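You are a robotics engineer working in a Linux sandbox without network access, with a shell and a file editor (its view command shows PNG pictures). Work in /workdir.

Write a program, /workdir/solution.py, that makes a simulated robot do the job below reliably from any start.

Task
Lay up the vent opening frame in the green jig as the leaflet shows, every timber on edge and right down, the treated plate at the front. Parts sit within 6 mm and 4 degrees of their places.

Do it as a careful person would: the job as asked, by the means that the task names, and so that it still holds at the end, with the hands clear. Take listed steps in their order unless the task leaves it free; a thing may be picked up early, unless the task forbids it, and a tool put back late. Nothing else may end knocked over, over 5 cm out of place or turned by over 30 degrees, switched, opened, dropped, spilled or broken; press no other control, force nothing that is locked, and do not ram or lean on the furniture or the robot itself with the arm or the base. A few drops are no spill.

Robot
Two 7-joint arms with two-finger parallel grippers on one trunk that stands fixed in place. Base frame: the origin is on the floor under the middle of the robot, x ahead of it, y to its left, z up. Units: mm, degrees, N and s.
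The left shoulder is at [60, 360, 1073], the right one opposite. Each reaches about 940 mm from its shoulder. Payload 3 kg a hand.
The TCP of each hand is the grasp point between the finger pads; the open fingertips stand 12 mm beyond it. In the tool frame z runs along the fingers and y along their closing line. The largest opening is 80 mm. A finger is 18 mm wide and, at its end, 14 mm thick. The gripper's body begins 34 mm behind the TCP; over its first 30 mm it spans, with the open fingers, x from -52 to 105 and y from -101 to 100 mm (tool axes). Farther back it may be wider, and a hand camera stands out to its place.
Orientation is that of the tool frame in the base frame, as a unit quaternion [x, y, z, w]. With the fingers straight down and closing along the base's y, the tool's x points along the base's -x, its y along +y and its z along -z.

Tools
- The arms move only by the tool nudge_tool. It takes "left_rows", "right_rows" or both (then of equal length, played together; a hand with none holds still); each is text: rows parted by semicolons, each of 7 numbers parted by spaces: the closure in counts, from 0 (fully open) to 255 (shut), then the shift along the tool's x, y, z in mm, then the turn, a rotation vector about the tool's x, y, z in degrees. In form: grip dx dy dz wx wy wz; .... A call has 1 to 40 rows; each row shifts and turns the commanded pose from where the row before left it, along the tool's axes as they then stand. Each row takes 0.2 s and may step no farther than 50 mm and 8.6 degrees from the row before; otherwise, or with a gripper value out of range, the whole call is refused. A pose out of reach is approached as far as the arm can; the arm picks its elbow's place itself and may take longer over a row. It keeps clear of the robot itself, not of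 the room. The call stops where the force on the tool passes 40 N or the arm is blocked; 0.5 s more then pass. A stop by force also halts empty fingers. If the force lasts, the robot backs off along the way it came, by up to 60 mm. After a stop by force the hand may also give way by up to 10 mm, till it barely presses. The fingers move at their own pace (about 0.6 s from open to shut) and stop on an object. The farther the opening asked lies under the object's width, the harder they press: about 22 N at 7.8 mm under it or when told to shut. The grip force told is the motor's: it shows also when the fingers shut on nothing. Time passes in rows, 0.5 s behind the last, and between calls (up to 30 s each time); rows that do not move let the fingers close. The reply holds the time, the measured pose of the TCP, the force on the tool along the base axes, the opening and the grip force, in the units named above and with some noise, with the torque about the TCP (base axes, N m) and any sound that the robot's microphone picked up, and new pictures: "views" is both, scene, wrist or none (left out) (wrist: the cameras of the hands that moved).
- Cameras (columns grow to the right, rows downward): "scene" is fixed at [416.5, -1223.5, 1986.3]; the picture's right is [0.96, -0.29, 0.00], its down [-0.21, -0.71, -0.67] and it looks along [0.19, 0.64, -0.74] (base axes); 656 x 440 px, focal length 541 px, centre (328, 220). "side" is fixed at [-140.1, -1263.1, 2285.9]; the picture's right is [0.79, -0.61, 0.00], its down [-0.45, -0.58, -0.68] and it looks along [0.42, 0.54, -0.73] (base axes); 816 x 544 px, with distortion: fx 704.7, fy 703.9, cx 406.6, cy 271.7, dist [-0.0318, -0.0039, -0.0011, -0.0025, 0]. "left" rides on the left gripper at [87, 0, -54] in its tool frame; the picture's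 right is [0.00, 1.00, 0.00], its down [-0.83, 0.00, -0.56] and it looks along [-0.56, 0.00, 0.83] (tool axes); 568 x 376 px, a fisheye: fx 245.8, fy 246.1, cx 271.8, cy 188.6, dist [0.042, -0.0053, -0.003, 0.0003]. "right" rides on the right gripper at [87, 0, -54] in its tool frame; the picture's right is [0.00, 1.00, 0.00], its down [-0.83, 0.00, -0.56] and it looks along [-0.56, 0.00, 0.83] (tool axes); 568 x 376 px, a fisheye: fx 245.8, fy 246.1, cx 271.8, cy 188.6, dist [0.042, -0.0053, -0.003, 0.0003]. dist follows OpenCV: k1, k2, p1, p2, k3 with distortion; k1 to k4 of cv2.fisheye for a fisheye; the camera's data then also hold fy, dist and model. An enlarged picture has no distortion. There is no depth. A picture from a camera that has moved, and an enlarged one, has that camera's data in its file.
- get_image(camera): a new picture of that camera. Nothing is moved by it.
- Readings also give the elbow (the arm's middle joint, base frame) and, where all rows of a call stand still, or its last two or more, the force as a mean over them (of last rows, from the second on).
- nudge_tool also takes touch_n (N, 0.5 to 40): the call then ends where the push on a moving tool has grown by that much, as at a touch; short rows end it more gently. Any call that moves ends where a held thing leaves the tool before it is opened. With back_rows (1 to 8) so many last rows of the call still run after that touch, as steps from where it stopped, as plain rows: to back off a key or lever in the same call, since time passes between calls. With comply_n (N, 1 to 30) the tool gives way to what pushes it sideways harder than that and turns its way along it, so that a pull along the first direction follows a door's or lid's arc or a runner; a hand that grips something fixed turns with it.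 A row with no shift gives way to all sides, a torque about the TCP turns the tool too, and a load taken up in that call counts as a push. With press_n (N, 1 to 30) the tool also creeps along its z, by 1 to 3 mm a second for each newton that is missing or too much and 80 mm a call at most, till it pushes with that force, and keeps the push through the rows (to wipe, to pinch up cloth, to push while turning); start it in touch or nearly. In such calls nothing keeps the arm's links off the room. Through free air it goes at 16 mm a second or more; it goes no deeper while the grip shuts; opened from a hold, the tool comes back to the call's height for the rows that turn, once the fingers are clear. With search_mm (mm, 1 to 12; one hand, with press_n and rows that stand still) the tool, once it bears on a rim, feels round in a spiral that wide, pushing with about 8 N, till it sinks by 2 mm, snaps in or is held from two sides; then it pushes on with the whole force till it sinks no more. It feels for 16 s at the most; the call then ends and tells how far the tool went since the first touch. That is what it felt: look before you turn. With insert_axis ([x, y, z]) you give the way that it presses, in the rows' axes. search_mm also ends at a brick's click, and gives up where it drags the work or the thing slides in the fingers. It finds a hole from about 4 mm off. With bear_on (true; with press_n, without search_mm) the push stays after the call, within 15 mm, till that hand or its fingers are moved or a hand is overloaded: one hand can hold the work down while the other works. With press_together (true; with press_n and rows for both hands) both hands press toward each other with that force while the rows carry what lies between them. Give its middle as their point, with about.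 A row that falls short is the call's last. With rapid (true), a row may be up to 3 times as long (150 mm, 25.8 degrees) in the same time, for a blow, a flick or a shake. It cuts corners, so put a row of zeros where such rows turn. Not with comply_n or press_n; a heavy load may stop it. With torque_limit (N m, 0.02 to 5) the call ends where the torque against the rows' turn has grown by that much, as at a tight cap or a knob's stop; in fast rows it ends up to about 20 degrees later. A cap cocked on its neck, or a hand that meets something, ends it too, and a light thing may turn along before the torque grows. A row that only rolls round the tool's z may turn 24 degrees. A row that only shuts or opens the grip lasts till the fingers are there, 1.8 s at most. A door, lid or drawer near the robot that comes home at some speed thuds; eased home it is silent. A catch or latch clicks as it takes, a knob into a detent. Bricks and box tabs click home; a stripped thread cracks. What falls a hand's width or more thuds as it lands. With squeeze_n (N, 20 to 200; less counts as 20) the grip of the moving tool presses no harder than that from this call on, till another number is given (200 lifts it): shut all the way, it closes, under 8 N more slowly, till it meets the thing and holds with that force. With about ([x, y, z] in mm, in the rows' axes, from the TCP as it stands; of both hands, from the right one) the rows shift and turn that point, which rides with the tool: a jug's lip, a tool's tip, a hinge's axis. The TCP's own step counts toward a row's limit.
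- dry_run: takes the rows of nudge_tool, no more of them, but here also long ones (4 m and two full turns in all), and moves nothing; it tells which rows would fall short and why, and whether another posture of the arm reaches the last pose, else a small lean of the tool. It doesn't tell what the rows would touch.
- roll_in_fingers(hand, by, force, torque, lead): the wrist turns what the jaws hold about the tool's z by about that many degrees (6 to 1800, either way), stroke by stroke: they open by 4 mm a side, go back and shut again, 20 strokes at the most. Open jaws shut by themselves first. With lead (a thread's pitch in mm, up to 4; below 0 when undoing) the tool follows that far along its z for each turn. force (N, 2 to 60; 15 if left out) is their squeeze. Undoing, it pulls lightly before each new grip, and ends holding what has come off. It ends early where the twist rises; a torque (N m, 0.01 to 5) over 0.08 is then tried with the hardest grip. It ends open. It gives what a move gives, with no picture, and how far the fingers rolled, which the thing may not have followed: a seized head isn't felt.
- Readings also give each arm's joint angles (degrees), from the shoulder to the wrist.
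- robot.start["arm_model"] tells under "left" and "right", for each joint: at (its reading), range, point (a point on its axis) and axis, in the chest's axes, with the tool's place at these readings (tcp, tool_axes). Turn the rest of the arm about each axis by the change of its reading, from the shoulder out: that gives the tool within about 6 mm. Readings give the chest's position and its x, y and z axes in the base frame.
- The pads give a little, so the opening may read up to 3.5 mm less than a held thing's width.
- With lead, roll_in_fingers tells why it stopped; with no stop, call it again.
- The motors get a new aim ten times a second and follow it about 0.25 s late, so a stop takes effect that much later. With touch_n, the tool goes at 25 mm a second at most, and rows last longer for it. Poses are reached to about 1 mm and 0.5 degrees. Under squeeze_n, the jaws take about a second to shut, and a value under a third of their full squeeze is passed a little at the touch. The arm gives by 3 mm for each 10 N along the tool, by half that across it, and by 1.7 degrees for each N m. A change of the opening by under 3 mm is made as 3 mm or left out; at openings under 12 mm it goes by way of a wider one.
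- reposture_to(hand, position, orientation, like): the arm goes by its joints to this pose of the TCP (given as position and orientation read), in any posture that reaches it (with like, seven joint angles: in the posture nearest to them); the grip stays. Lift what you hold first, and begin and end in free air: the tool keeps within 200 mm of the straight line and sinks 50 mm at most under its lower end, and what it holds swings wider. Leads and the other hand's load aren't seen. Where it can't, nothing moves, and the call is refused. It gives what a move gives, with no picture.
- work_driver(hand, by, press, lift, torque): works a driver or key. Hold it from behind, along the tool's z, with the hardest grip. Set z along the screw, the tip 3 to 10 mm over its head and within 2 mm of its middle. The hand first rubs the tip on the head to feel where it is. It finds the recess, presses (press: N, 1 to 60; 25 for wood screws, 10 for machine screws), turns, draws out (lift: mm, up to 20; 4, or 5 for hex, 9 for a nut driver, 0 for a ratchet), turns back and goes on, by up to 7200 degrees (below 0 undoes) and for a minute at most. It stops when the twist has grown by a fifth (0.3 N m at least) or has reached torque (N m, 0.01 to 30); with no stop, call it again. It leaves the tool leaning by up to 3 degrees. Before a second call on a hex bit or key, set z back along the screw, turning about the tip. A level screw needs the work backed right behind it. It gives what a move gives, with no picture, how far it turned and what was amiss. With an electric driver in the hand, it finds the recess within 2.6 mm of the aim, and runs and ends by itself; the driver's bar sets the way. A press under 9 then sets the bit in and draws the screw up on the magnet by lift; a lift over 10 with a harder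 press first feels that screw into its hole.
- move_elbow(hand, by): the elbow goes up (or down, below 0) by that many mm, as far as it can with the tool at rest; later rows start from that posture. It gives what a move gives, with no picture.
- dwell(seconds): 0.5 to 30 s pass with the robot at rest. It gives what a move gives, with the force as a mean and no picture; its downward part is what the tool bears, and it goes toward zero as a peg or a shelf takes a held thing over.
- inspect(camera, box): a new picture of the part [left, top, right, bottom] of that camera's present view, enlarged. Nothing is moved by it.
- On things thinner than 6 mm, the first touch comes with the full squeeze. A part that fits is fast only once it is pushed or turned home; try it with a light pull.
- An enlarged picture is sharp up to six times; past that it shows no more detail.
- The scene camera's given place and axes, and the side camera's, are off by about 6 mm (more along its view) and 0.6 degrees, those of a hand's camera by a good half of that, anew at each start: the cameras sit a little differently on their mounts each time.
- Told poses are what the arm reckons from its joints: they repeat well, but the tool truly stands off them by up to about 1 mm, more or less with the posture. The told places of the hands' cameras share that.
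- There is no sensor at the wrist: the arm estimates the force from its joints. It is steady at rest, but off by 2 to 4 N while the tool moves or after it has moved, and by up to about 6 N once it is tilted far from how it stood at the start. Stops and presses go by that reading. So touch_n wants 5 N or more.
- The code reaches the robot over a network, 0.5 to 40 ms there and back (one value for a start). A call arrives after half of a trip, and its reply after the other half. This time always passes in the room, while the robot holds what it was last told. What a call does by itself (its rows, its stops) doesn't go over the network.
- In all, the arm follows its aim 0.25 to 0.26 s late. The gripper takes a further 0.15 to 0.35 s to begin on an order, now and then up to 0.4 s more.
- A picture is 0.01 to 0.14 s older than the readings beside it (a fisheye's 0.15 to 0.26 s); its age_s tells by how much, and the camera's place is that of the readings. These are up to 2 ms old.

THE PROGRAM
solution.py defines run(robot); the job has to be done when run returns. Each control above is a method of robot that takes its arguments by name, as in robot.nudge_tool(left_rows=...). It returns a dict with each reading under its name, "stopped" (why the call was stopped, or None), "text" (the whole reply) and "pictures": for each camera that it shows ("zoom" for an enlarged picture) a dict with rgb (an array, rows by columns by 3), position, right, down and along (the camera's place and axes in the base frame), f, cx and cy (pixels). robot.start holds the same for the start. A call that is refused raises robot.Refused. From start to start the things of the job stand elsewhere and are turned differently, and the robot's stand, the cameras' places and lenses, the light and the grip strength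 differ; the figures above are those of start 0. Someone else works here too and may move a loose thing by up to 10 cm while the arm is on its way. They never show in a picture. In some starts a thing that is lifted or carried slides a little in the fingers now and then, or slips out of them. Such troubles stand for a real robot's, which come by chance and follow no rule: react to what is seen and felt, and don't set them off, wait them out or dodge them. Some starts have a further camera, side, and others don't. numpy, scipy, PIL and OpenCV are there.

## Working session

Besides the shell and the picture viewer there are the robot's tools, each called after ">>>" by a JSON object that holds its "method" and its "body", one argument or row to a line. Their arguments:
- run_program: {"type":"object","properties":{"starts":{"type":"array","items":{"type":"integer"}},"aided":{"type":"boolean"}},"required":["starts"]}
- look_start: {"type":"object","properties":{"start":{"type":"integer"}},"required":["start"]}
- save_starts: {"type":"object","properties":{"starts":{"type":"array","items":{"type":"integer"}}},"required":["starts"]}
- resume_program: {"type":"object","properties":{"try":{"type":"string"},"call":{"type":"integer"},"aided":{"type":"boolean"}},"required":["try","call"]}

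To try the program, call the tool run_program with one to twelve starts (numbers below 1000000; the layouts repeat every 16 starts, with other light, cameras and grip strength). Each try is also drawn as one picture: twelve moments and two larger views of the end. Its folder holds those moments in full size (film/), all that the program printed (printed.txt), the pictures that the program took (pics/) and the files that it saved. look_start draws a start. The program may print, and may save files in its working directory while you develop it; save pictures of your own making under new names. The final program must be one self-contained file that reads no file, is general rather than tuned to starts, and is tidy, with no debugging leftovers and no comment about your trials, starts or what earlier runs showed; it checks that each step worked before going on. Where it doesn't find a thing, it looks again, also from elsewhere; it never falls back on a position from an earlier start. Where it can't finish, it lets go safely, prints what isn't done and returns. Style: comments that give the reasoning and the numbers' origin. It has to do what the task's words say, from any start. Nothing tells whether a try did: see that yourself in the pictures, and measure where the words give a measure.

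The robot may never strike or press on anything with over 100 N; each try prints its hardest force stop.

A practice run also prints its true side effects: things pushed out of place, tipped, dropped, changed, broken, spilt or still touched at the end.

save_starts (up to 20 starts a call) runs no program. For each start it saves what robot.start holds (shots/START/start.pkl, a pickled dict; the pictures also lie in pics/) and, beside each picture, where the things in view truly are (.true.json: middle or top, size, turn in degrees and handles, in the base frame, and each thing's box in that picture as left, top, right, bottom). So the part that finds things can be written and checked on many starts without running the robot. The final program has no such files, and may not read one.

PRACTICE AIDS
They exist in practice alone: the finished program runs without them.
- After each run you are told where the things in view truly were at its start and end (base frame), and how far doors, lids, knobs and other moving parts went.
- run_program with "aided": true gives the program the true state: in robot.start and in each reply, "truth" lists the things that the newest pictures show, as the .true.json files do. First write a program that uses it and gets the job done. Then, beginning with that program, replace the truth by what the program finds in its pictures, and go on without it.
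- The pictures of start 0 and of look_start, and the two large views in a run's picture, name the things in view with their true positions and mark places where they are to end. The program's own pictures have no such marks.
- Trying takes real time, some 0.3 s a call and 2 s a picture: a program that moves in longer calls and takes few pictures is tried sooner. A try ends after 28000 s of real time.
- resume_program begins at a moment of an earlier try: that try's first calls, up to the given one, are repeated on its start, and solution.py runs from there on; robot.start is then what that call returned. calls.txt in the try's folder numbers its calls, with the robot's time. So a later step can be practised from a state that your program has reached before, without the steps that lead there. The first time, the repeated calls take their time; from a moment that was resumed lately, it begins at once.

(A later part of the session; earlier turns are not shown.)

View /workdir/tmp/m0.png

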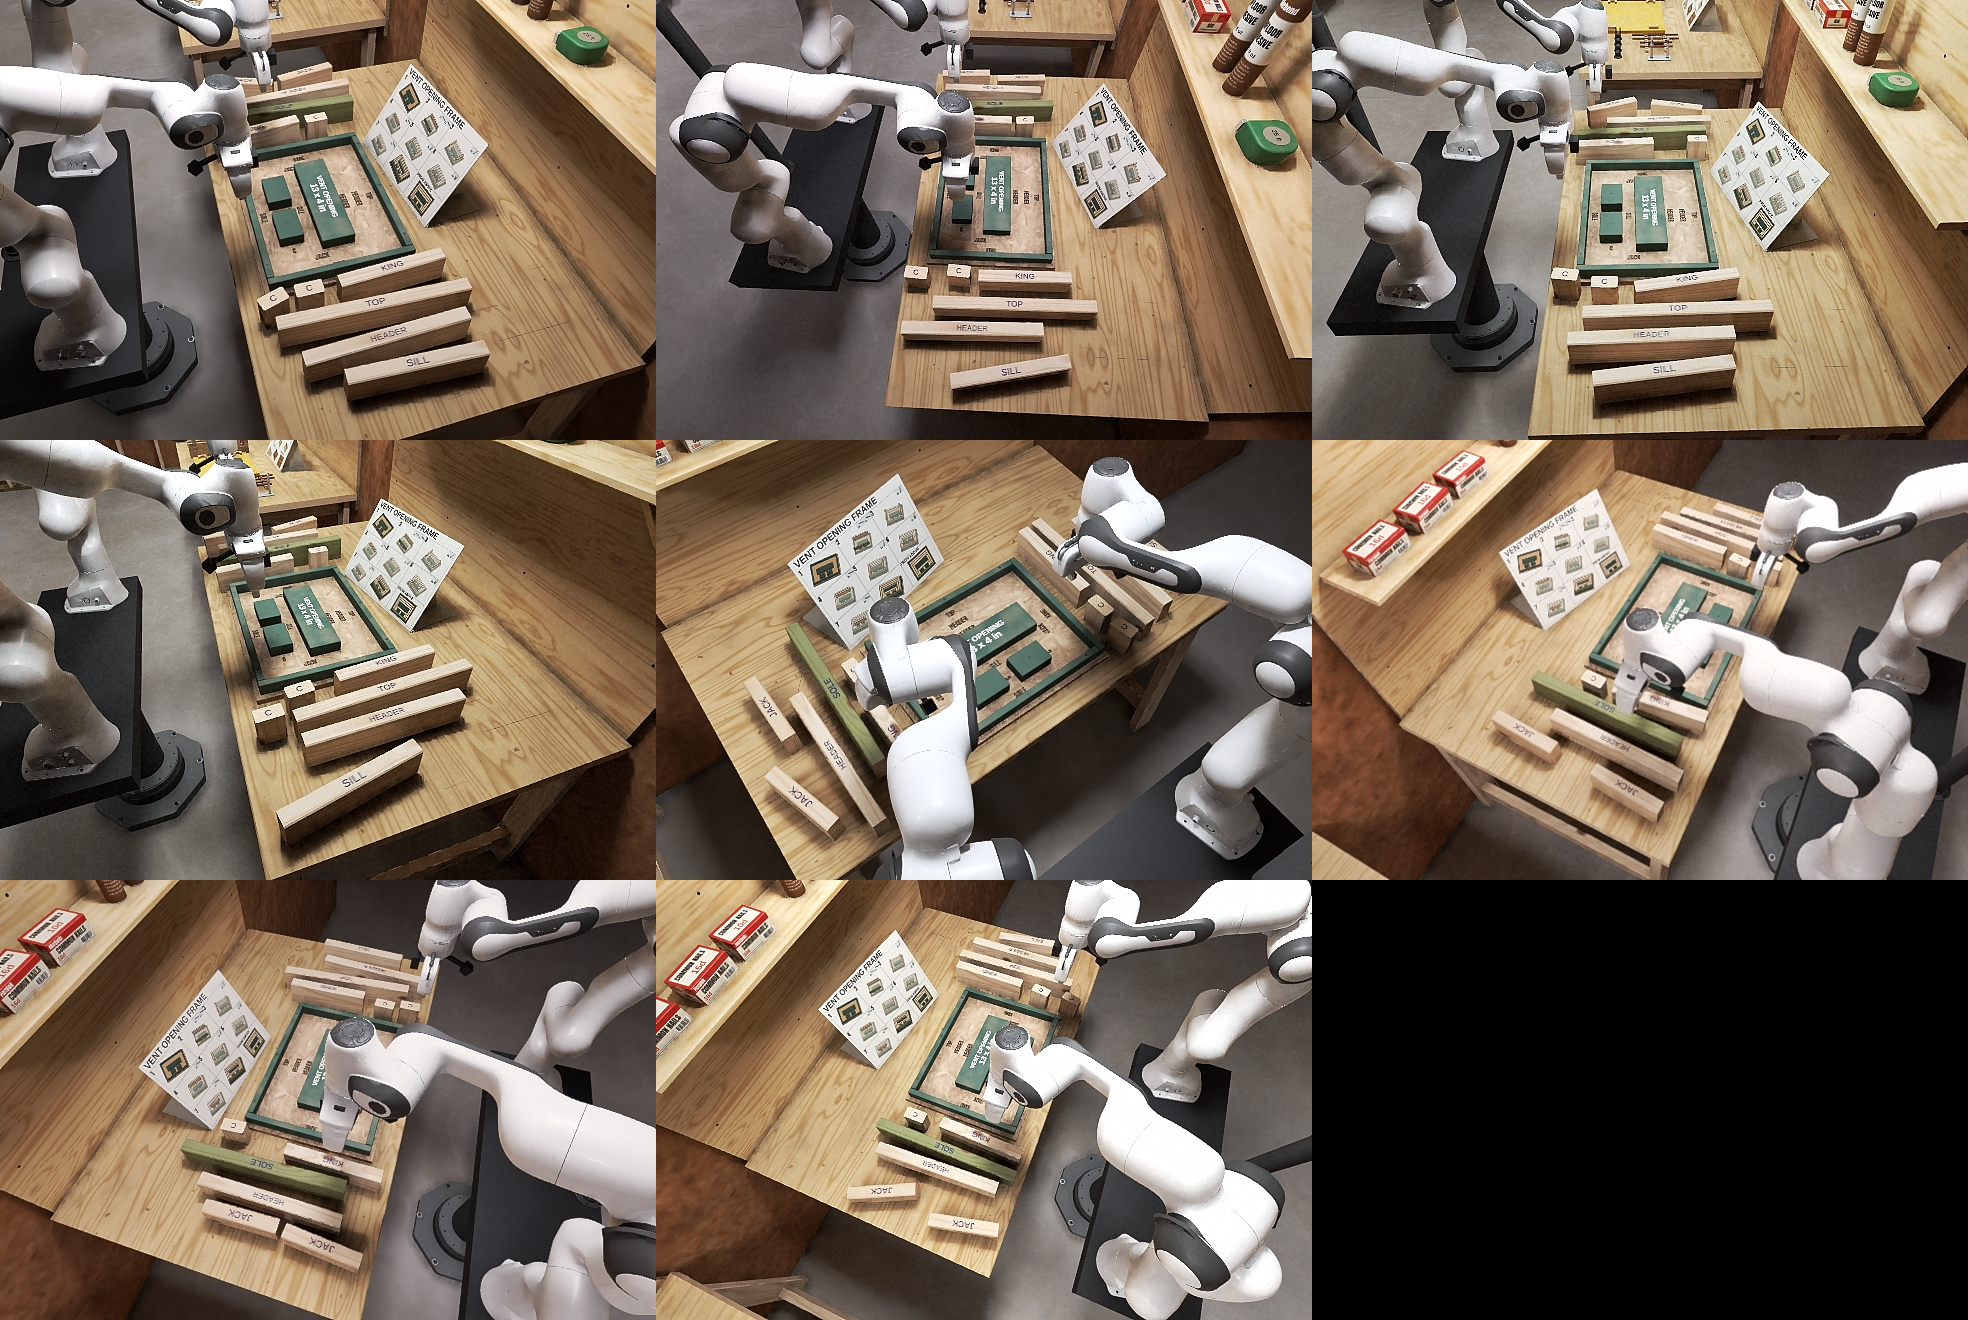

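```bash
cd /workdir; cat > lib0.py <<'E'
import numpy as np, pickle, time
from scipy.spatial.transform import Rotation as Rot
DOWN=np.diag([-1.,1,-1])
def Rz(a): return Rot.from_euler('z',a,degrees=True).as_matrix()
def Ry(a): return Rot.from_euler('y',a,degrees=True).as_matrix()
def Rx(a): return Rot.from_euler('x',a,degrees=True).as_matrix()
class B:
    def __init__(s,robot):
        s.r=robot; s.last=robot.start; s.grip={'left':0,'right':0}; s.n=0
    def pose(s,h):
        return np.array(s.last[h+'_position'],float),Rot.from_quat(s.last[h+'_orientation']).as_matrix()
    def rows(s,h,p,R,step=40,turn=8):
        p0,R0=s.pose(h); p=np.array(p,float)
        rv=Rot.from_matrix(R0.T@R).as_rotvec()
        n=int(max(1,np.ceil(np.linalg.norm(p-p0)/step),np.ceil(np.degrees(np.linalg.norm(rv))/turn)))
        out=[]
        for i in range(n):
            Ri=R0@Rot.from_rotvec(rv*i/n).as_matrix()
            out.append([s.grip[h],*(Ri.T@(p-p0)/n),*np.degrees(rv/n)])
        return out
    def txt(s,rows): return '; '.join('%d '%r[0]+' '.join('%.3f'%v for v in r[1:]) for r in rows)
    def send(s,h,rows,**k):
        s.last=s.r.nudge_tool(**{h+'_rows':s.txt(rows)},**k); return s.last
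    def go(s,h,p,R,step=40,**k):
        r=s.send(h,s.rows(h,p,R,step),**k)
        p1,R1=s.pose(h)
        print(h,'to',np.round(p,1),'err',np.round(p1-p,1),np.round(Rot.from_matrix(R1@R.T).as_rotvec(degrees=True),2),r['stopped'],r[h+'_joint angles'],r[h+'_wrist_force'],r[h+'_moment'],r['clock'])
        return r
    def save(s,name,r):
        pickle.dump(r,open(name+'.pkl','wb'))
E
cat lib0.py > solution.py; cat >> solution.py <<'E'
def run(robot):
    b=B(robot)
    print(robot.start.get('truth'))
    T=Ry(34.2)
    r=b.go('left',[650,330,1150],DOWN@T,views='wrist'); b.save('l0',r)
    print(r['text']); print(r.keys()); print({k:v for k,v in r['pictures']['left'].items() if k!='rgb'})
    r=robot.inspect(camera='left',box=[100,60,444,316]); b.save('l1',r)
    print(r['text']); print(r.keys()); print({k:(v if k!='rgb' else v.shape) for k,v in r['pictures']['zoom'].items()})
    r=b.go('right',[750,-150,1150],DOWN@T,views='wrist'); b.save('r0',r)
    r=robot.inspect(camera='right',box=[100,60,444,316]); b.save('r1',r)
    r=b.go('right',[800,-150,1080],DOWN@Ry(-15),views='wrist'); b.save('r2',r)
    r=robot.inspect(camera='right',box=[130,90,414,330]); b.save('r3',r)
    r=b.go('right',[820,-150,1030],DOWN@Ry(-35),views='wrist'); b.save('r4',r)
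    r=robot.inspect(camera='right',box=[130,50,414,300]); b.save('r5',r)
    r=b.go('right',[700,-600,1150],DOWN@T,views='both'); b.save('r6',r)
    r=robot.inspect(camera='scene',box=[125,25,300,210]); b.save('s1',r)
    print(r.get('truth'))
E
```

```text
(no output)
```

>>> {"method": "run_program", "body": {
  "starts": [4],
  "aided": true
}}

```text
start 4: the program ran to its end; ended at 10 s after 10 calls; force stops 0; side effects: none; picture: runs/002_start4/film.png
truly, at the start (base frame, mm): treated sole plate middle [814.0, 254.0, 844.0], turned -2.0 degrees; top plate middle [725.0, -544.0, 844.0], turned 1.0 degrees; king stud middle [608.0, 193.0, 844.0], turned 0.0 degrees; king stud middle [820.0, -484.0, 844.0], turned 0.0 degrees; header piece middle [650.0, 337.0, 844.0], turned 0.0 degrees; header piece middle [703.0, -641.0, 844.0], turned -1.0 degrees; jack stud middle [605.0, 450.0, 844.0], turned 16.0 degrees; jack stud middle [860.0, 408.0, 844.0], turned 2.0 degrees; cripple block middle [829.0, 182.0, 844.0], turned 0.0 degrees; cripple block middle [605.0, -476.0, 844.0], turned 2.0 degrees; cripple block middle [513.0, -477.0, 844.0], turned 12.0 degrees; rough sill middle [696.0, -756.0, 844.0], turned 3.0 degrees
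truly, at the end (base frame, mm): treated sole plate middle [814.0, 254.0, 844.0], turned -2.0 degrees; top plate middle [725.0, -544.0, 844.0], turned 1.0 degrees; king stud middle [608.0, 193.0, 844.0], turned 0.0 degrees; king stud middle [820.0, -484.0, 844.0], turned 0.0 degrees; header piece middle [650.0, 337.0, 844.0], turned 0.0 degrees; header piece middle [703.0, -641.0, 844.0], turned -1.0 degrees; jack stud middle [605.0, 450.0, 844.0], turned 16.0 degrees; jack stud middle [860.0, 408.0, 844.0], turned 2.0 degrees; cripple block middle [829.0, 182.0, 844.0], turned 0.0 degrees; cripple block middle [605.0, -476.0, 844.0], turned 2.0 degrees; cripple block middle [513.0, -477.0, 844.0], turned 12.0 degrees; rough sill middle [696.0, -756.0, 844.0], turned 3.0 degrees
-03]), 'down': array([1.0e+00, 1.0e-04, 1.5e-03]), 'along': array([ 0.0015, -0.0013, -1.    ]), 'f': 311.0, 'cx': 283.4, 'cy': 285.1, 'age_s': 0.234, 'rgb': (568, 568, 3)}
right to [ 750 -150 1150] err [-55.  -62.2   4.7] [  0.14 -11.02   0.08] None [9.9, 53.1, 5.2, 21.5, 1.6, 128.0, 14.5] [0.8, 0.9, 1.2] [0.08, 0.01, -0.11] 4.0
right to [ 800 -150 1080] err [-0.2 -0.6 -1.4] [-0.08  0.64 -0.24] None [13.7, 33.5, 4.1, 73.4, -7.6, 59.6, 20.1] [-0.5, 1.3, 0.5] [-0.26, -0.2, 0.22] 5.8
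right to [ 820 -150 1030] err [-0.1  0.6  0.8] [ 0.11 -0.64  0.03] None [18.2, 31.7, -3.1, 91.9, -19.4, 23.1, 31.6] [-1.4, -0.7, 0.8] [0.1, -0.36, 0.04] 7.0
right to [ 700 -600 1150] err [ 27.8  99.4 -25.4] [  0.07 -15.31   0.22] None [-10.5, 52.8, -0.2, 26.9, -3.8, 118.8, -12.2] [-0.6, -0.4, 0.1] [0.21, -0.12, 0.0] 9.9
[{'name': 'treated sole plate', 'centre': [814.0, 254.0, 844.0], 'size': [482.0, 38.0, 89.0], 'yaw': -2.0, 'tilt': 0, 'foot_top_z': [800.0, 889.0]}, {'name': 'top plate', 'centre': [725.0, -544.0, 844.0], 'size': [482.0, 38.0, 89.0], 'yaw': 1.0, 'tilt': 0, 'foot_top_z': [800.0, 889.0]}, {'name': 'king stud', 'centre': [608.0, 193.0, 844.0], 'size': [284.0, 38.0, 89.0], 'yaw': 0.0, 'tilt': 0, 'foot_top_z': [800.0, 889.0]}, {'name': 'king stud', 'centre': [820.0, -484.0, 844.0], 'size': [284.0, 38.0, 89.0], 'yaw': 0.0, 'tilt': 0, 'foot_top_z': [800.0, 889.0]}, {'name': 'header piece', 'centre': [650.0, 337.0, 844.0], 'size': [404.0, 38.0, 89.0], 'yaw': 0.0, 'tilt': 0, 'foot_top_z': [800.0, 889.0]}, {'name': 'header piece', 'centre': [703.0, -641.0, 844.0], 'size': [404.0, 38.0, 89.0], 'yaw': -1.0, 'tilt': 0, 'foot_top_z': [800.0, 889.0]}, {'name': 'jack stud', 'centre': [605.0, 450.0, 844.0], 'size': [206.0, 38.0, 89.0], 'yaw': 16.0, 'tilt': 0, 'foot_top_z': [800.0, 889.0]}, {'name': 'jack stud', 'centre': [860.0, 408.0, 844.0], 'size': [206.0, 38.0, 89.0], 'yaw': 2.0, 'tilt': 0, 'foot_top_z': [800.0, 889.0]}, {'name': 'cripple block', 'centre': [829.0, 182.0, 844.0], 'size': [70.0, 38.0, 89.0], 'yaw': 0.0, 'tilt': 0, 'foot_top_z': [800.0, 889.0]}, {'name': 'cripple block', 'centre': [605.0, -476.0, 844.0], 'size': [70.0, 38.0, 89.0], 'yaw': 2.0, 'tilt': 0, 'foot_top_z': [800.0, 889.0]}, {'name': 'cripple block', 'centre': [513.0, -477.0, 844.0], 'size': [70.0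, 38.0, 89.0], 'yaw': 12.0, 'tilt': 0, 'foot_top_z': [800.0, 889.0]}, {'name': 'rough sill', 'centre': [696.0, -756.0, 844.0], 'size': [326.0, 38.0, 89.0], 'yaw': 3.0, 'tilt': 0, 'foot_top_z': [800.0, 889.0]}]
```

```bash
cd /workdir; ls -R runs/002_start4; cut -c1-700 runs/002_start4/printed.txt; cat runs/002_start4/calls.txt | cut -c1-200
```

```text
runs/002_start4:
calls.txt
film
film.png
l0.pkl
l1.pkl
pics
printed.txt
r0.pkl
r1.pkl
r2.pkl
r3.pkl
r4.pkl
r5.pkl
r6.pkl
s1.pkl
solution.py

runs/002_start4/film:
00_0s.png
01_0s.png
02_6s.png
03_6s.png
04_6s.png
05_6s.png
06_10s.png
07_10s.png
08_10s.png
09_10s.png
10_10s.png
11_10s.png

runs/002_start4/pics:
000_left.json
000_left.png
000_right.json
000_right.png
000_scene.json
000_scene.png
000_side.json
000_side.png
001_left.json
001_left.png
002_zoom.json
002_zoom.png
003_right.json
003_right.png
004_zoom.json
004_zoom.png
005_right.json
005_right.png
007_zoom.json
007_zoom.png
008_right.json
008_right.png
009_zoom.json
009_zoom.png
010_right.json
010_right.png
010_scene.json
010_scene.png
011_zoom.json
011_zoom.png
[{'name': 'treated sole plate', 'centre': [814.0, 254.0, 844.0], 'size': [482.0, 38.0, 89.0], 'yaw': -2.0, 'tilt': 0, 'foot_top_z': [800.0, 889.0]}, {'name': 'top plate', 'centre': [725.0, -544.0, 844.0], 'size': [482.0, 38.0, 89.0], 'yaw': 1.0, 'tilt': 0, 'foot_top_z': [800.0, 889.0]}, {'name': 'king stud', 'centre': [608.0, 193.0, 844.0], 'size': [284.0, 38.0, 89.0], 'yaw': 0.0, 'tilt': 0, 'foot_top_z': [800.0, 889.0]}, {'name': 'king stud', 'centre': [820.0, -484.0, 844.0], 'size': [284.0, 38.0, 89.0], 'yaw': 0.0, 'tilt': 0, 'foot_top_z': [800.0, 889.0]}, {'name': 'header piece', 'centre': [650.0, 337.0, 844.0], 'size': [404.0, 38.0, 89.0], 'yaw': 0.0, 'tilt': 0, 'foot_top_z': [800.0, 889
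left to [ 650  330 1150] err [ 0.1 -0.1 -0.3] [-0.14 -0.12 -0.08] None [4.2, 35.6, -3.2, 53.5, 3.0, 125.0, 1.9] [-0.7, -0.3, -1.6] [0.29, 0.02, -0.08] 1.8
clock: 1.8
left_position: [650.1, 329.9, 1149.7]
left_orientation: [0.001, 0.956, -0.001, -0.293]
left_wrist_force: [-0.7, -0.3, -1.6]
left_moment: [0.29, 0.02, -0.08]
left_gripper_width: 80.0
left_finger_force: 0.1
left_joint angles: [4.2, 35.6, -3.2, 53.5, 3.0, 125.0, 1.9]
left_elbow: [311.0, 346.1, 1281.9]
right_position: [579.5, -345.8, 1165.6]
right_orientation: [0.0, 1.0, 0.0, 0.0]
right_wrist_force: [-1.5, 1.2, 0.2]
right_moment: [-0.15, -0.17, 0.09]
right_gripper_width: 80.0
right_finger_force: 0.0
right_joint angles: [1.5, -7.7, 0.0, 113.5, 0.0, 74.2, 1.5]
right_elbow: [98.8, -358.9, 1397.0]
left joints allow a turn about the tool's z of: [220.0, -120.0]
chest position: [0.3, 0.3, 1073.0]
chest axes: [[1.0, 0.0, -0.0002], [0.0, 1.0, -0.0002], [0.0002, 0.0002, 1.0]]
dict_keys(['stopped', 'text', 'clock', 'left_position', 'left_orientation', 'left_wrist_force', 'left_moment', 'left_gripper_width', 'left_finger_force', 'left_joint angles', 'left_elbow', 'right_position', 'right_orientation', 'right_wrist_force', 'right_moment', 'right_gripper_width', 'right_finger_force', 'right_joint angles', 'right_elbow', "left joints allow a turn about the tool's z of", 'chest position', 'chest axes', 'truth', 'pictures'])
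{'position': array([ 608.2,  329.5, 1242.3]), 'right': array([ 0.    ,  1.    , -0.0016]), 'down': array([ 1.    , -0.    ,  0.0027]), 'along': array([ 0.0027, -0.0016, -1.    ]), 'f': 245.8, 'cx': 271.8, 'cy': 188.6, 'fy': 246.1, 'dist': array([ 0.042 , -0.0053, -0.003 ,  0.0003]), 'model': 'fisheye', 'age_s': 0.217}
1.27 times; it has an f, cx and cy of its own
dict_keys(['stopped', 'text', '1.27 times; it has an f, cx and cy of its own', 'truth', 'pictures'])
{'position': array([ 608.4,  329.5, 1242. ]), 'right': array([-1.0e-04,  1.0e+00, -1.3e-03]), 'down': array([1.0e+00, 1.0e-04, 1.5e-03]), 'along': array([ 0.0015, -0.0013, -1.    ]), 'f': 311.0, 'cx': 283.4, 'cy': 285.1, 'age_s': 0.234, 'rgb': (568, 568, 3)}
right to [ 750 -150 1150] err [-55.  -62.2   4.7] [  0.14 -11.02   0.08] None [9.9, 53.1, 5.2, 21.5, 1.6, 128.0, 14.5] [0.8, 0.9, 1.2] [0.08, 0.01, -0.11] 4.0
right to [ 800 -150 1080] err [-0.2 -0.6 -1.4] [-0.08  0.64 -0.24] None [13.7, 33.5, 4.1, 73.4, -7.6, 59.6, 20.1] [-0.5, 1.3, 0.5] [-0.26, -0.2, 0.22] 5.8
right to [ 820 -150 1030] err [-0.1  0.6  0.8] [ 0.11 -0.64  0.03] None [18.2, 31.7, -3.1, 91.9, -19.4, 23.1, 31.6] [-1.4, -0.7, 0.8] [0.1, -0.36, 0.04] 7.0
right to [ 700 -600 1150] err [ 27.8  99.4 -25.4] [  0.07 -15.31   0.22] None [-10.5, 52.8, -0.2, 26.9, -3.8, 118.8, -12.2] [-0.6, -0.4, 0.1] [0.21, -0.12, 0.0] 9.9
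[{'name': 'treated sole plate', 'centre': [814.0, 254.0, 844.0], 'size': [482.0, 38.0, 89.0], 'yaw': -2.0, 'tilt': 0, 'foot_top_z': [800.0, 889.0]}, {'name': 'top plate', 'centre': [725.0, -544.0, 844.0], 'size': [482.0, 38.0, 89.0], 'yaw': 1.0, 'tilt': 0, 'foot_top_z': [800.0, 889.0]}, {'name': 'king stud', 'centre': [608.0, 193.0, 844.0], 'size': [284.0, 38.0, 89.0], 'yaw': 0.0, 'tilt': 0, 'foot_top_z': [800.0, 889.0]}, {'name': 'king stud', 'centre': [820.0, -484.0, 844.0], 'size': [284.0, 38.0, 89.0], 'yaw': 0.0, 'tilt': 0, 'foot_top_z': [800.0, 889.0]}, {'name': 'header piece', 'centre': [650.0, 337.0, 844.0], 'size': [404.0, 38.0, 89.0], 'yaw': 0.0, 'tilt': 0, 'foot_top_z': [800.0, 889
1 1.8 s nudge_tool
2 1.8 s inspect
3 4.0 s nudge_tool
4 4.0 s inspect
5 5.8 s nudge_tool
6 5.8 s inspect
7 7.0 s nudge_tool
8 7.0 s inspect
9 9.9 s nudge_tool
10 10.0 s inspect
```

View /workdir/runs/002_start4/film.png

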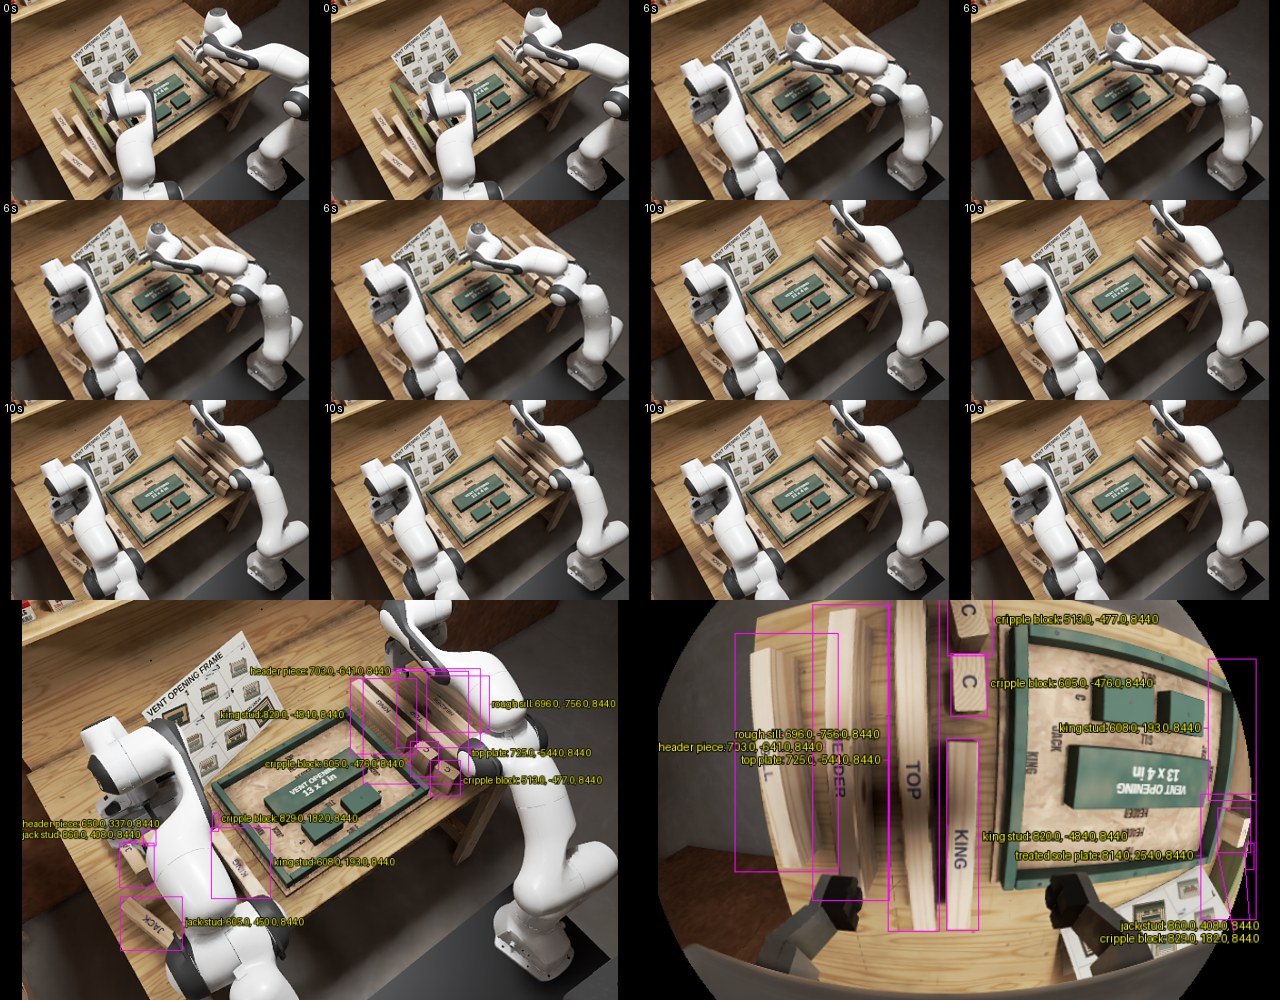

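View /workdir/runs/002_start4/pics/009_zoom.png

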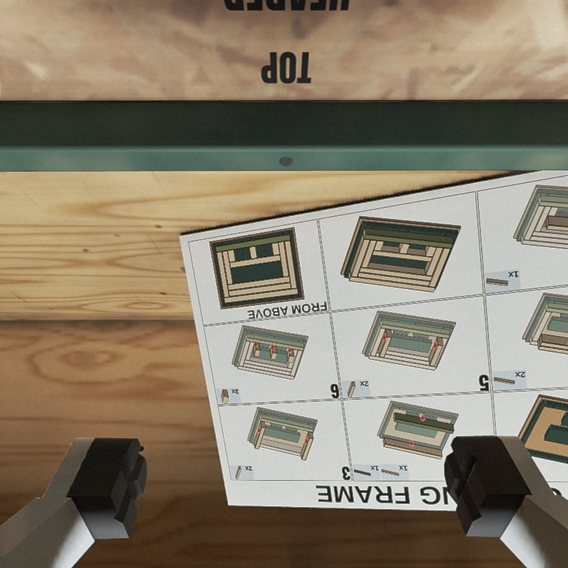

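View /workdir/runs/002_start4/pics/011_zoom.png

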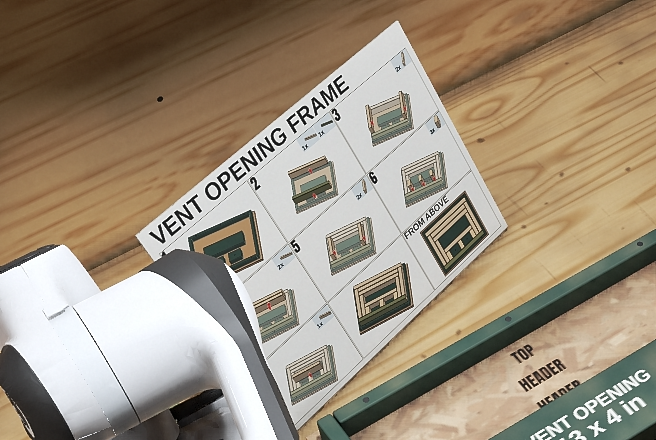

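View /workdir/runs/002_start4/pics/004_zoom.png

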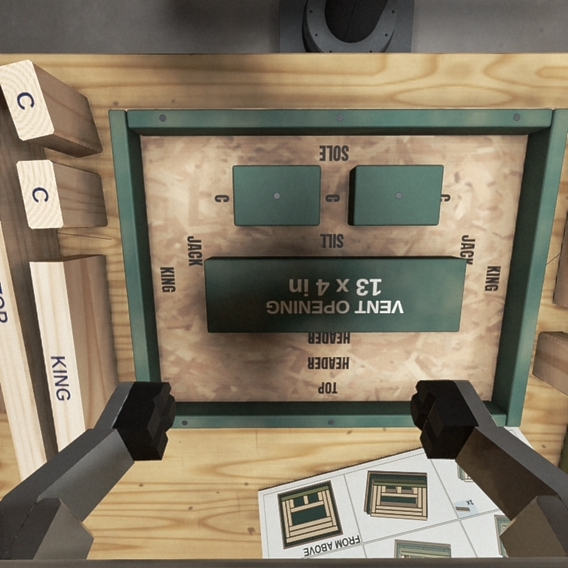

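View /workdir/runs/002_start4/pics/002_zoom.png

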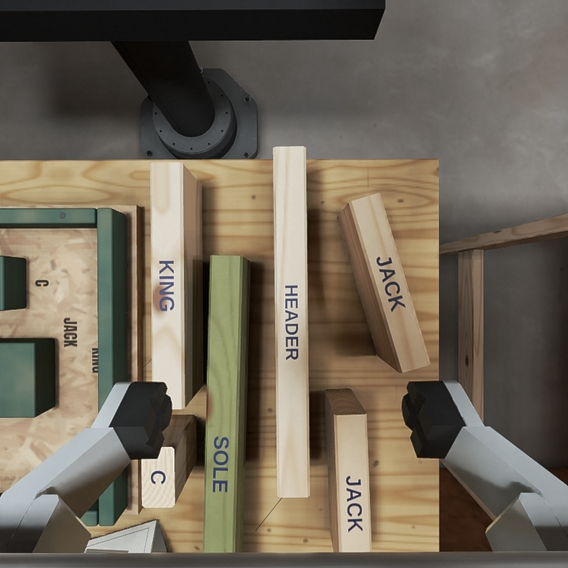

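```bash
cd /workdir; cat lib0.py > solution.py; cat >> solution.py <<'E'
def run(robot):
    b=B(robot)
    r=b.go('left',[550,450,1150],DOWN)
    r=b.go('right',[800,-60,1080],DOWN@Ry(-40),views='wrist'); b.save('r4',r)
    print(r['text'])
    k=0
    for box in ([170,110,370,290],[180,120,280,200],[260,120,360,200],[180,160,280,240],[260,160,360,240],[180,200,280,280],[260,200,360,280]):
        r=robot.inspect(camera='right',box=box)
    r=b.go('right',[620,-150,1050],DOWN@Ry(25),views='wrist'); b.save('j0',r)
    r=robot.inspect(camera='right',box=[60,10,484,300]); b.save('j1',r)
    r=b.go('right',[560,-150,1100],DOWN,views='wrist'); b.save('j2',r)
    r=robot.inspect(camera='right',box=[80,10,464,290]); b.save('j3',r)
    r=b.go('right',[600,-330,1000],DOWN,views='wrist'); b.save('j4',r)
    r=robot.inspect(camera='right',box=[100,0,444,290]); b.save('j5',r)
    r=b.go('right',[600,20,1000],DOWN,views='wrist'); b.save('j6',r)
    r=robot.inspect(camera='right',box=[100,0,444,290]); b.save('j7',r)
    r=b.go('right',[550,-550,1150],DOWN,views='both'); b.save('j8',r)
    r=robot.inspect(camera='scene',box=[220,100,460,320]); b.save('j9',r)
E
```

```text
(no output)
```

>>> {"method": "run_program", "body": {
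  "starts": [4]
}}

```text
start 4: the program ran to its end; ended at 18 s after 19 calls; force stops 0; side effects: none; picture: runs/003_start4/film.png
truly, at the start (base frame, mm): treated sole plate middle [814.0, 254.0, 844.0], turned -2.0 degrees; top plate middle [725.0, -544.0, 844.0], turned 1.0 degrees; king stud middle [608.0, 193.0, 844.0], turned 0.0 degrees; king stud middle [820.0, -484.0, 844.0], turned 0.0 degrees; header piece middle [650.0, 337.0, 844.0], turned 0.0 degrees; header piece middle [703.0, -641.0, 844.0], turned -1.0 degrees; jack stud middle [605.0, 450.0, 844.0], turned 16.0 degrees; jack stud middle [860.0, 408.0, 844.0], turned 2.0 degrees; cripple block middle [829.0, 182.0, 844.0], turned 0.0 degrees; cripple block middle [605.0, -476.0, 844.0], turned 2.0 degrees; cripple block middle [513.0, -477.0, 844.0], turned 12.0 degrees; rough sill middle [696.0, -756.0, 844.0], turned 3.0 degrees
truly, at the end (base frame, mm): treated sole plate middle [814.0, 254.0, 844.0], turned -2.0 degrees; top plate middle [725.0, -544.0, 844.0], turned 1.0 degrees; king stud middle [608.0, 193.0, 844.0], turned 0.0 degrees; king stud middle [820.0, -484.0, 844.0], turned 0.0 degrees; header piece middle [650.0, 337.0, 844.0], turned 0.0 degrees; header piece middle [703.0, -641.0, 844.0], turned -1.0 degrees; jack stud middle [605.0, 450.0, 844.0], turned 16.0 degrees; jack stud middle [860.0, 408.0, 844.0], turned 2.0 degrees; cripple block middle [829.0, 182.0, 844.0], turned 0.0 degrees; cripple block middle [605.0, -476.0, 844.0], turned 2.0 degrees; cripple block middle [513.0, -477.0, 844.0], turned 12.0 degrees; rough sill middle [696.0, -756.0, 844.0], turned 3.0 degrees
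left to [ 550  450 1150] err [ 0.4 -0.4 -0.3] [0. 0. 0.] None [2.9, -11.4, -12.3, 119.4, -2.5, 71.7, -8.3] [-1.1, 0.3, -1.6] [0.03, -0.17, 0.07] 2.9
right to [ 800  -60 1080] err [-0.1  0.5 -0.1] [-0.18  0.12 -0.19] None [22.2, 30.1, 0.9, 87.4, -32.8, 28.9, 47.2] [2.1, 0.3, 0.1] [-0.06, -0.03, 0.05] 5.6
clock: 5.6
left_position: [550.9, 449.4, 1149.7]
left_orientation: [0.0, 1.0, 0.0, 0.0]
left_wrist_force: [-0.9, 0.1, -0.6]
left_moment: [0.18, -0.19, -0.01]
left_gripper_width: 80.0
left_finger_force: 0.0
left_joint angles: [2.9, -11.3, -12.2, 119.3, -2.5, 71.7, -8.3]
left_elbow: [78.0, 377.1, 1398.9]
right_position: [799.9, -59.5, 1079.9]
right_orientation: [0.001, 0.94, -0.002, 0.341]
right_wrist_force: [2.1, 0.3, 0.1]
right_moment: [-0.06, -0.03, 0.05]
right_gripper_width: 80.0
right_finger_force: 0.0
right_joint angles: [22.2, 30.1, 0.9, 87.4, -32.8, 28.9, 47.2]
right_elbow: [273.1, -272.0, 1305.0]
right joints allow a turn about the tool's z of: [120.0, -270.0]
chest position: [0.2, 0.3, 1073.0]
chest axes: [[1.0, 0.0001, -0.0002], [-0.0001, 1.0, -0.0001], [0.0002, 0.0001, 1.0]]
right to [ 620 -150 1050] err [-0.6 -1.2  0.3] [ 0.32 -0.4   0.4 ] None [7.1, 25.6, 13.4, 84.6, 2.7, 93.5, 19.6] [-0.3, 0.0, 0.3] [0.12, -0.04, -0.2] 8.3
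right to [ 560 -150 1100] err [ 0.9 -0.1 -0.6] [-0.11  0.46 -0.23] None [8.1, -1.7, 14.5, 116.1, 0.5, 66.0, 22.6] [-0.7, -1.9, 0.7] [0.43, -0.17, -0.1] 9.8
right to [ 600 -330 1000] err [0.5 0.4 0.1] [ 0.    0.   -0.23] None [-1.3, 3.7, 4.6, 125.1, -0.4, 51.2, 3.6] [-1.3, 0.9, -0.3] [-0.11, -0.18, -0.08] 11.6
right to [ 600   20 1000] err [-1.3 -0.7 -0.9] [-0.11 -0.23  0.11] None [21.0, 23.6, 16.3, 98.0, -7.8, 59.3, 39.9] [0.3, -0.3, 0.4] [0.07, -0.15, 0.03] 14.0
right to [ 550 -550 1150] err [ 0.8 -0.7  0.4] [ 0.34 -0.34  0.34] None [-9.8, -6.5, -11.1, 114.2, -0.9, 71.9, -20.7] [-0.9, 1.7, -0.1] [-0.2, -0.15, -0.02] 17.6
```

```bash
cd /workdir; ls runs/003_start4/pics/*.png; python3 -c "
from PIL import Image
import glob
fs=sorted(glob.glob('runs/003_start4/pics/*zoom.png'))
M=Image.new('RGB',(568*3,520*3))
for i,f in enumerate(fs[:7]):
    im=Image.open(f).rotate(180); print(im.size)
    M.paste(im,(568*(i%3),520*(i//3)))
M.save('tmp/a.png')
M=Image.new('RGB',(660*3,570*2))
for i,f in enumerate(fs[7:]):
    im=Image.open(f); print(im.size)
    M.paste(im,(660*(i%3),570*(i//3)))
M.save('tmp/b.png')
"
```

```text
runs/003_start4/pics/000_left.png
runs/003_start4/pics/000_right.png
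runs/003_start4/pics/000_scene.png
runs/003_start4/pics/000_side.png
runs/003_start4/pics/002_right.png
runs/003_start4/pics/004_zoom.png
runs/003_start4/pics/005_zoom.png
runs/003_start4/pics/006_zoom.png
runs/003_start4/pics/007_zoom.png
runs/003_start4/pics/008_zoom.png
runs/003_start4/pics/009_zoom.png
runs/003_start4/pics/010_zoom.png
runs/003_start4/pics/011_right.png
runs/003_start4/pics/012_zoom.png
runs/003_start4/pics/013_right.png
runs/003_start4/pics/014_zoom.png
runs/003_start4/pics/015_right.png
runs/003_start4/pics/017_zoom.png
runs/003_start4/pics/018_right.png
runs/003_start4/pics/019_zoom.png
runs/003_start4/pics/020_right.png
runs/003_start4/pics/020_scene.png
runs/003_start4/pics/021_zoom.png
(568, 568)
(568, 568)
(568, 568)
(568, 568)
(568, 568)
(568, 568)
(568, 568)
(568, 568)
(568, 568)
(568, 568)
(568, 568)
(656, 440)
```

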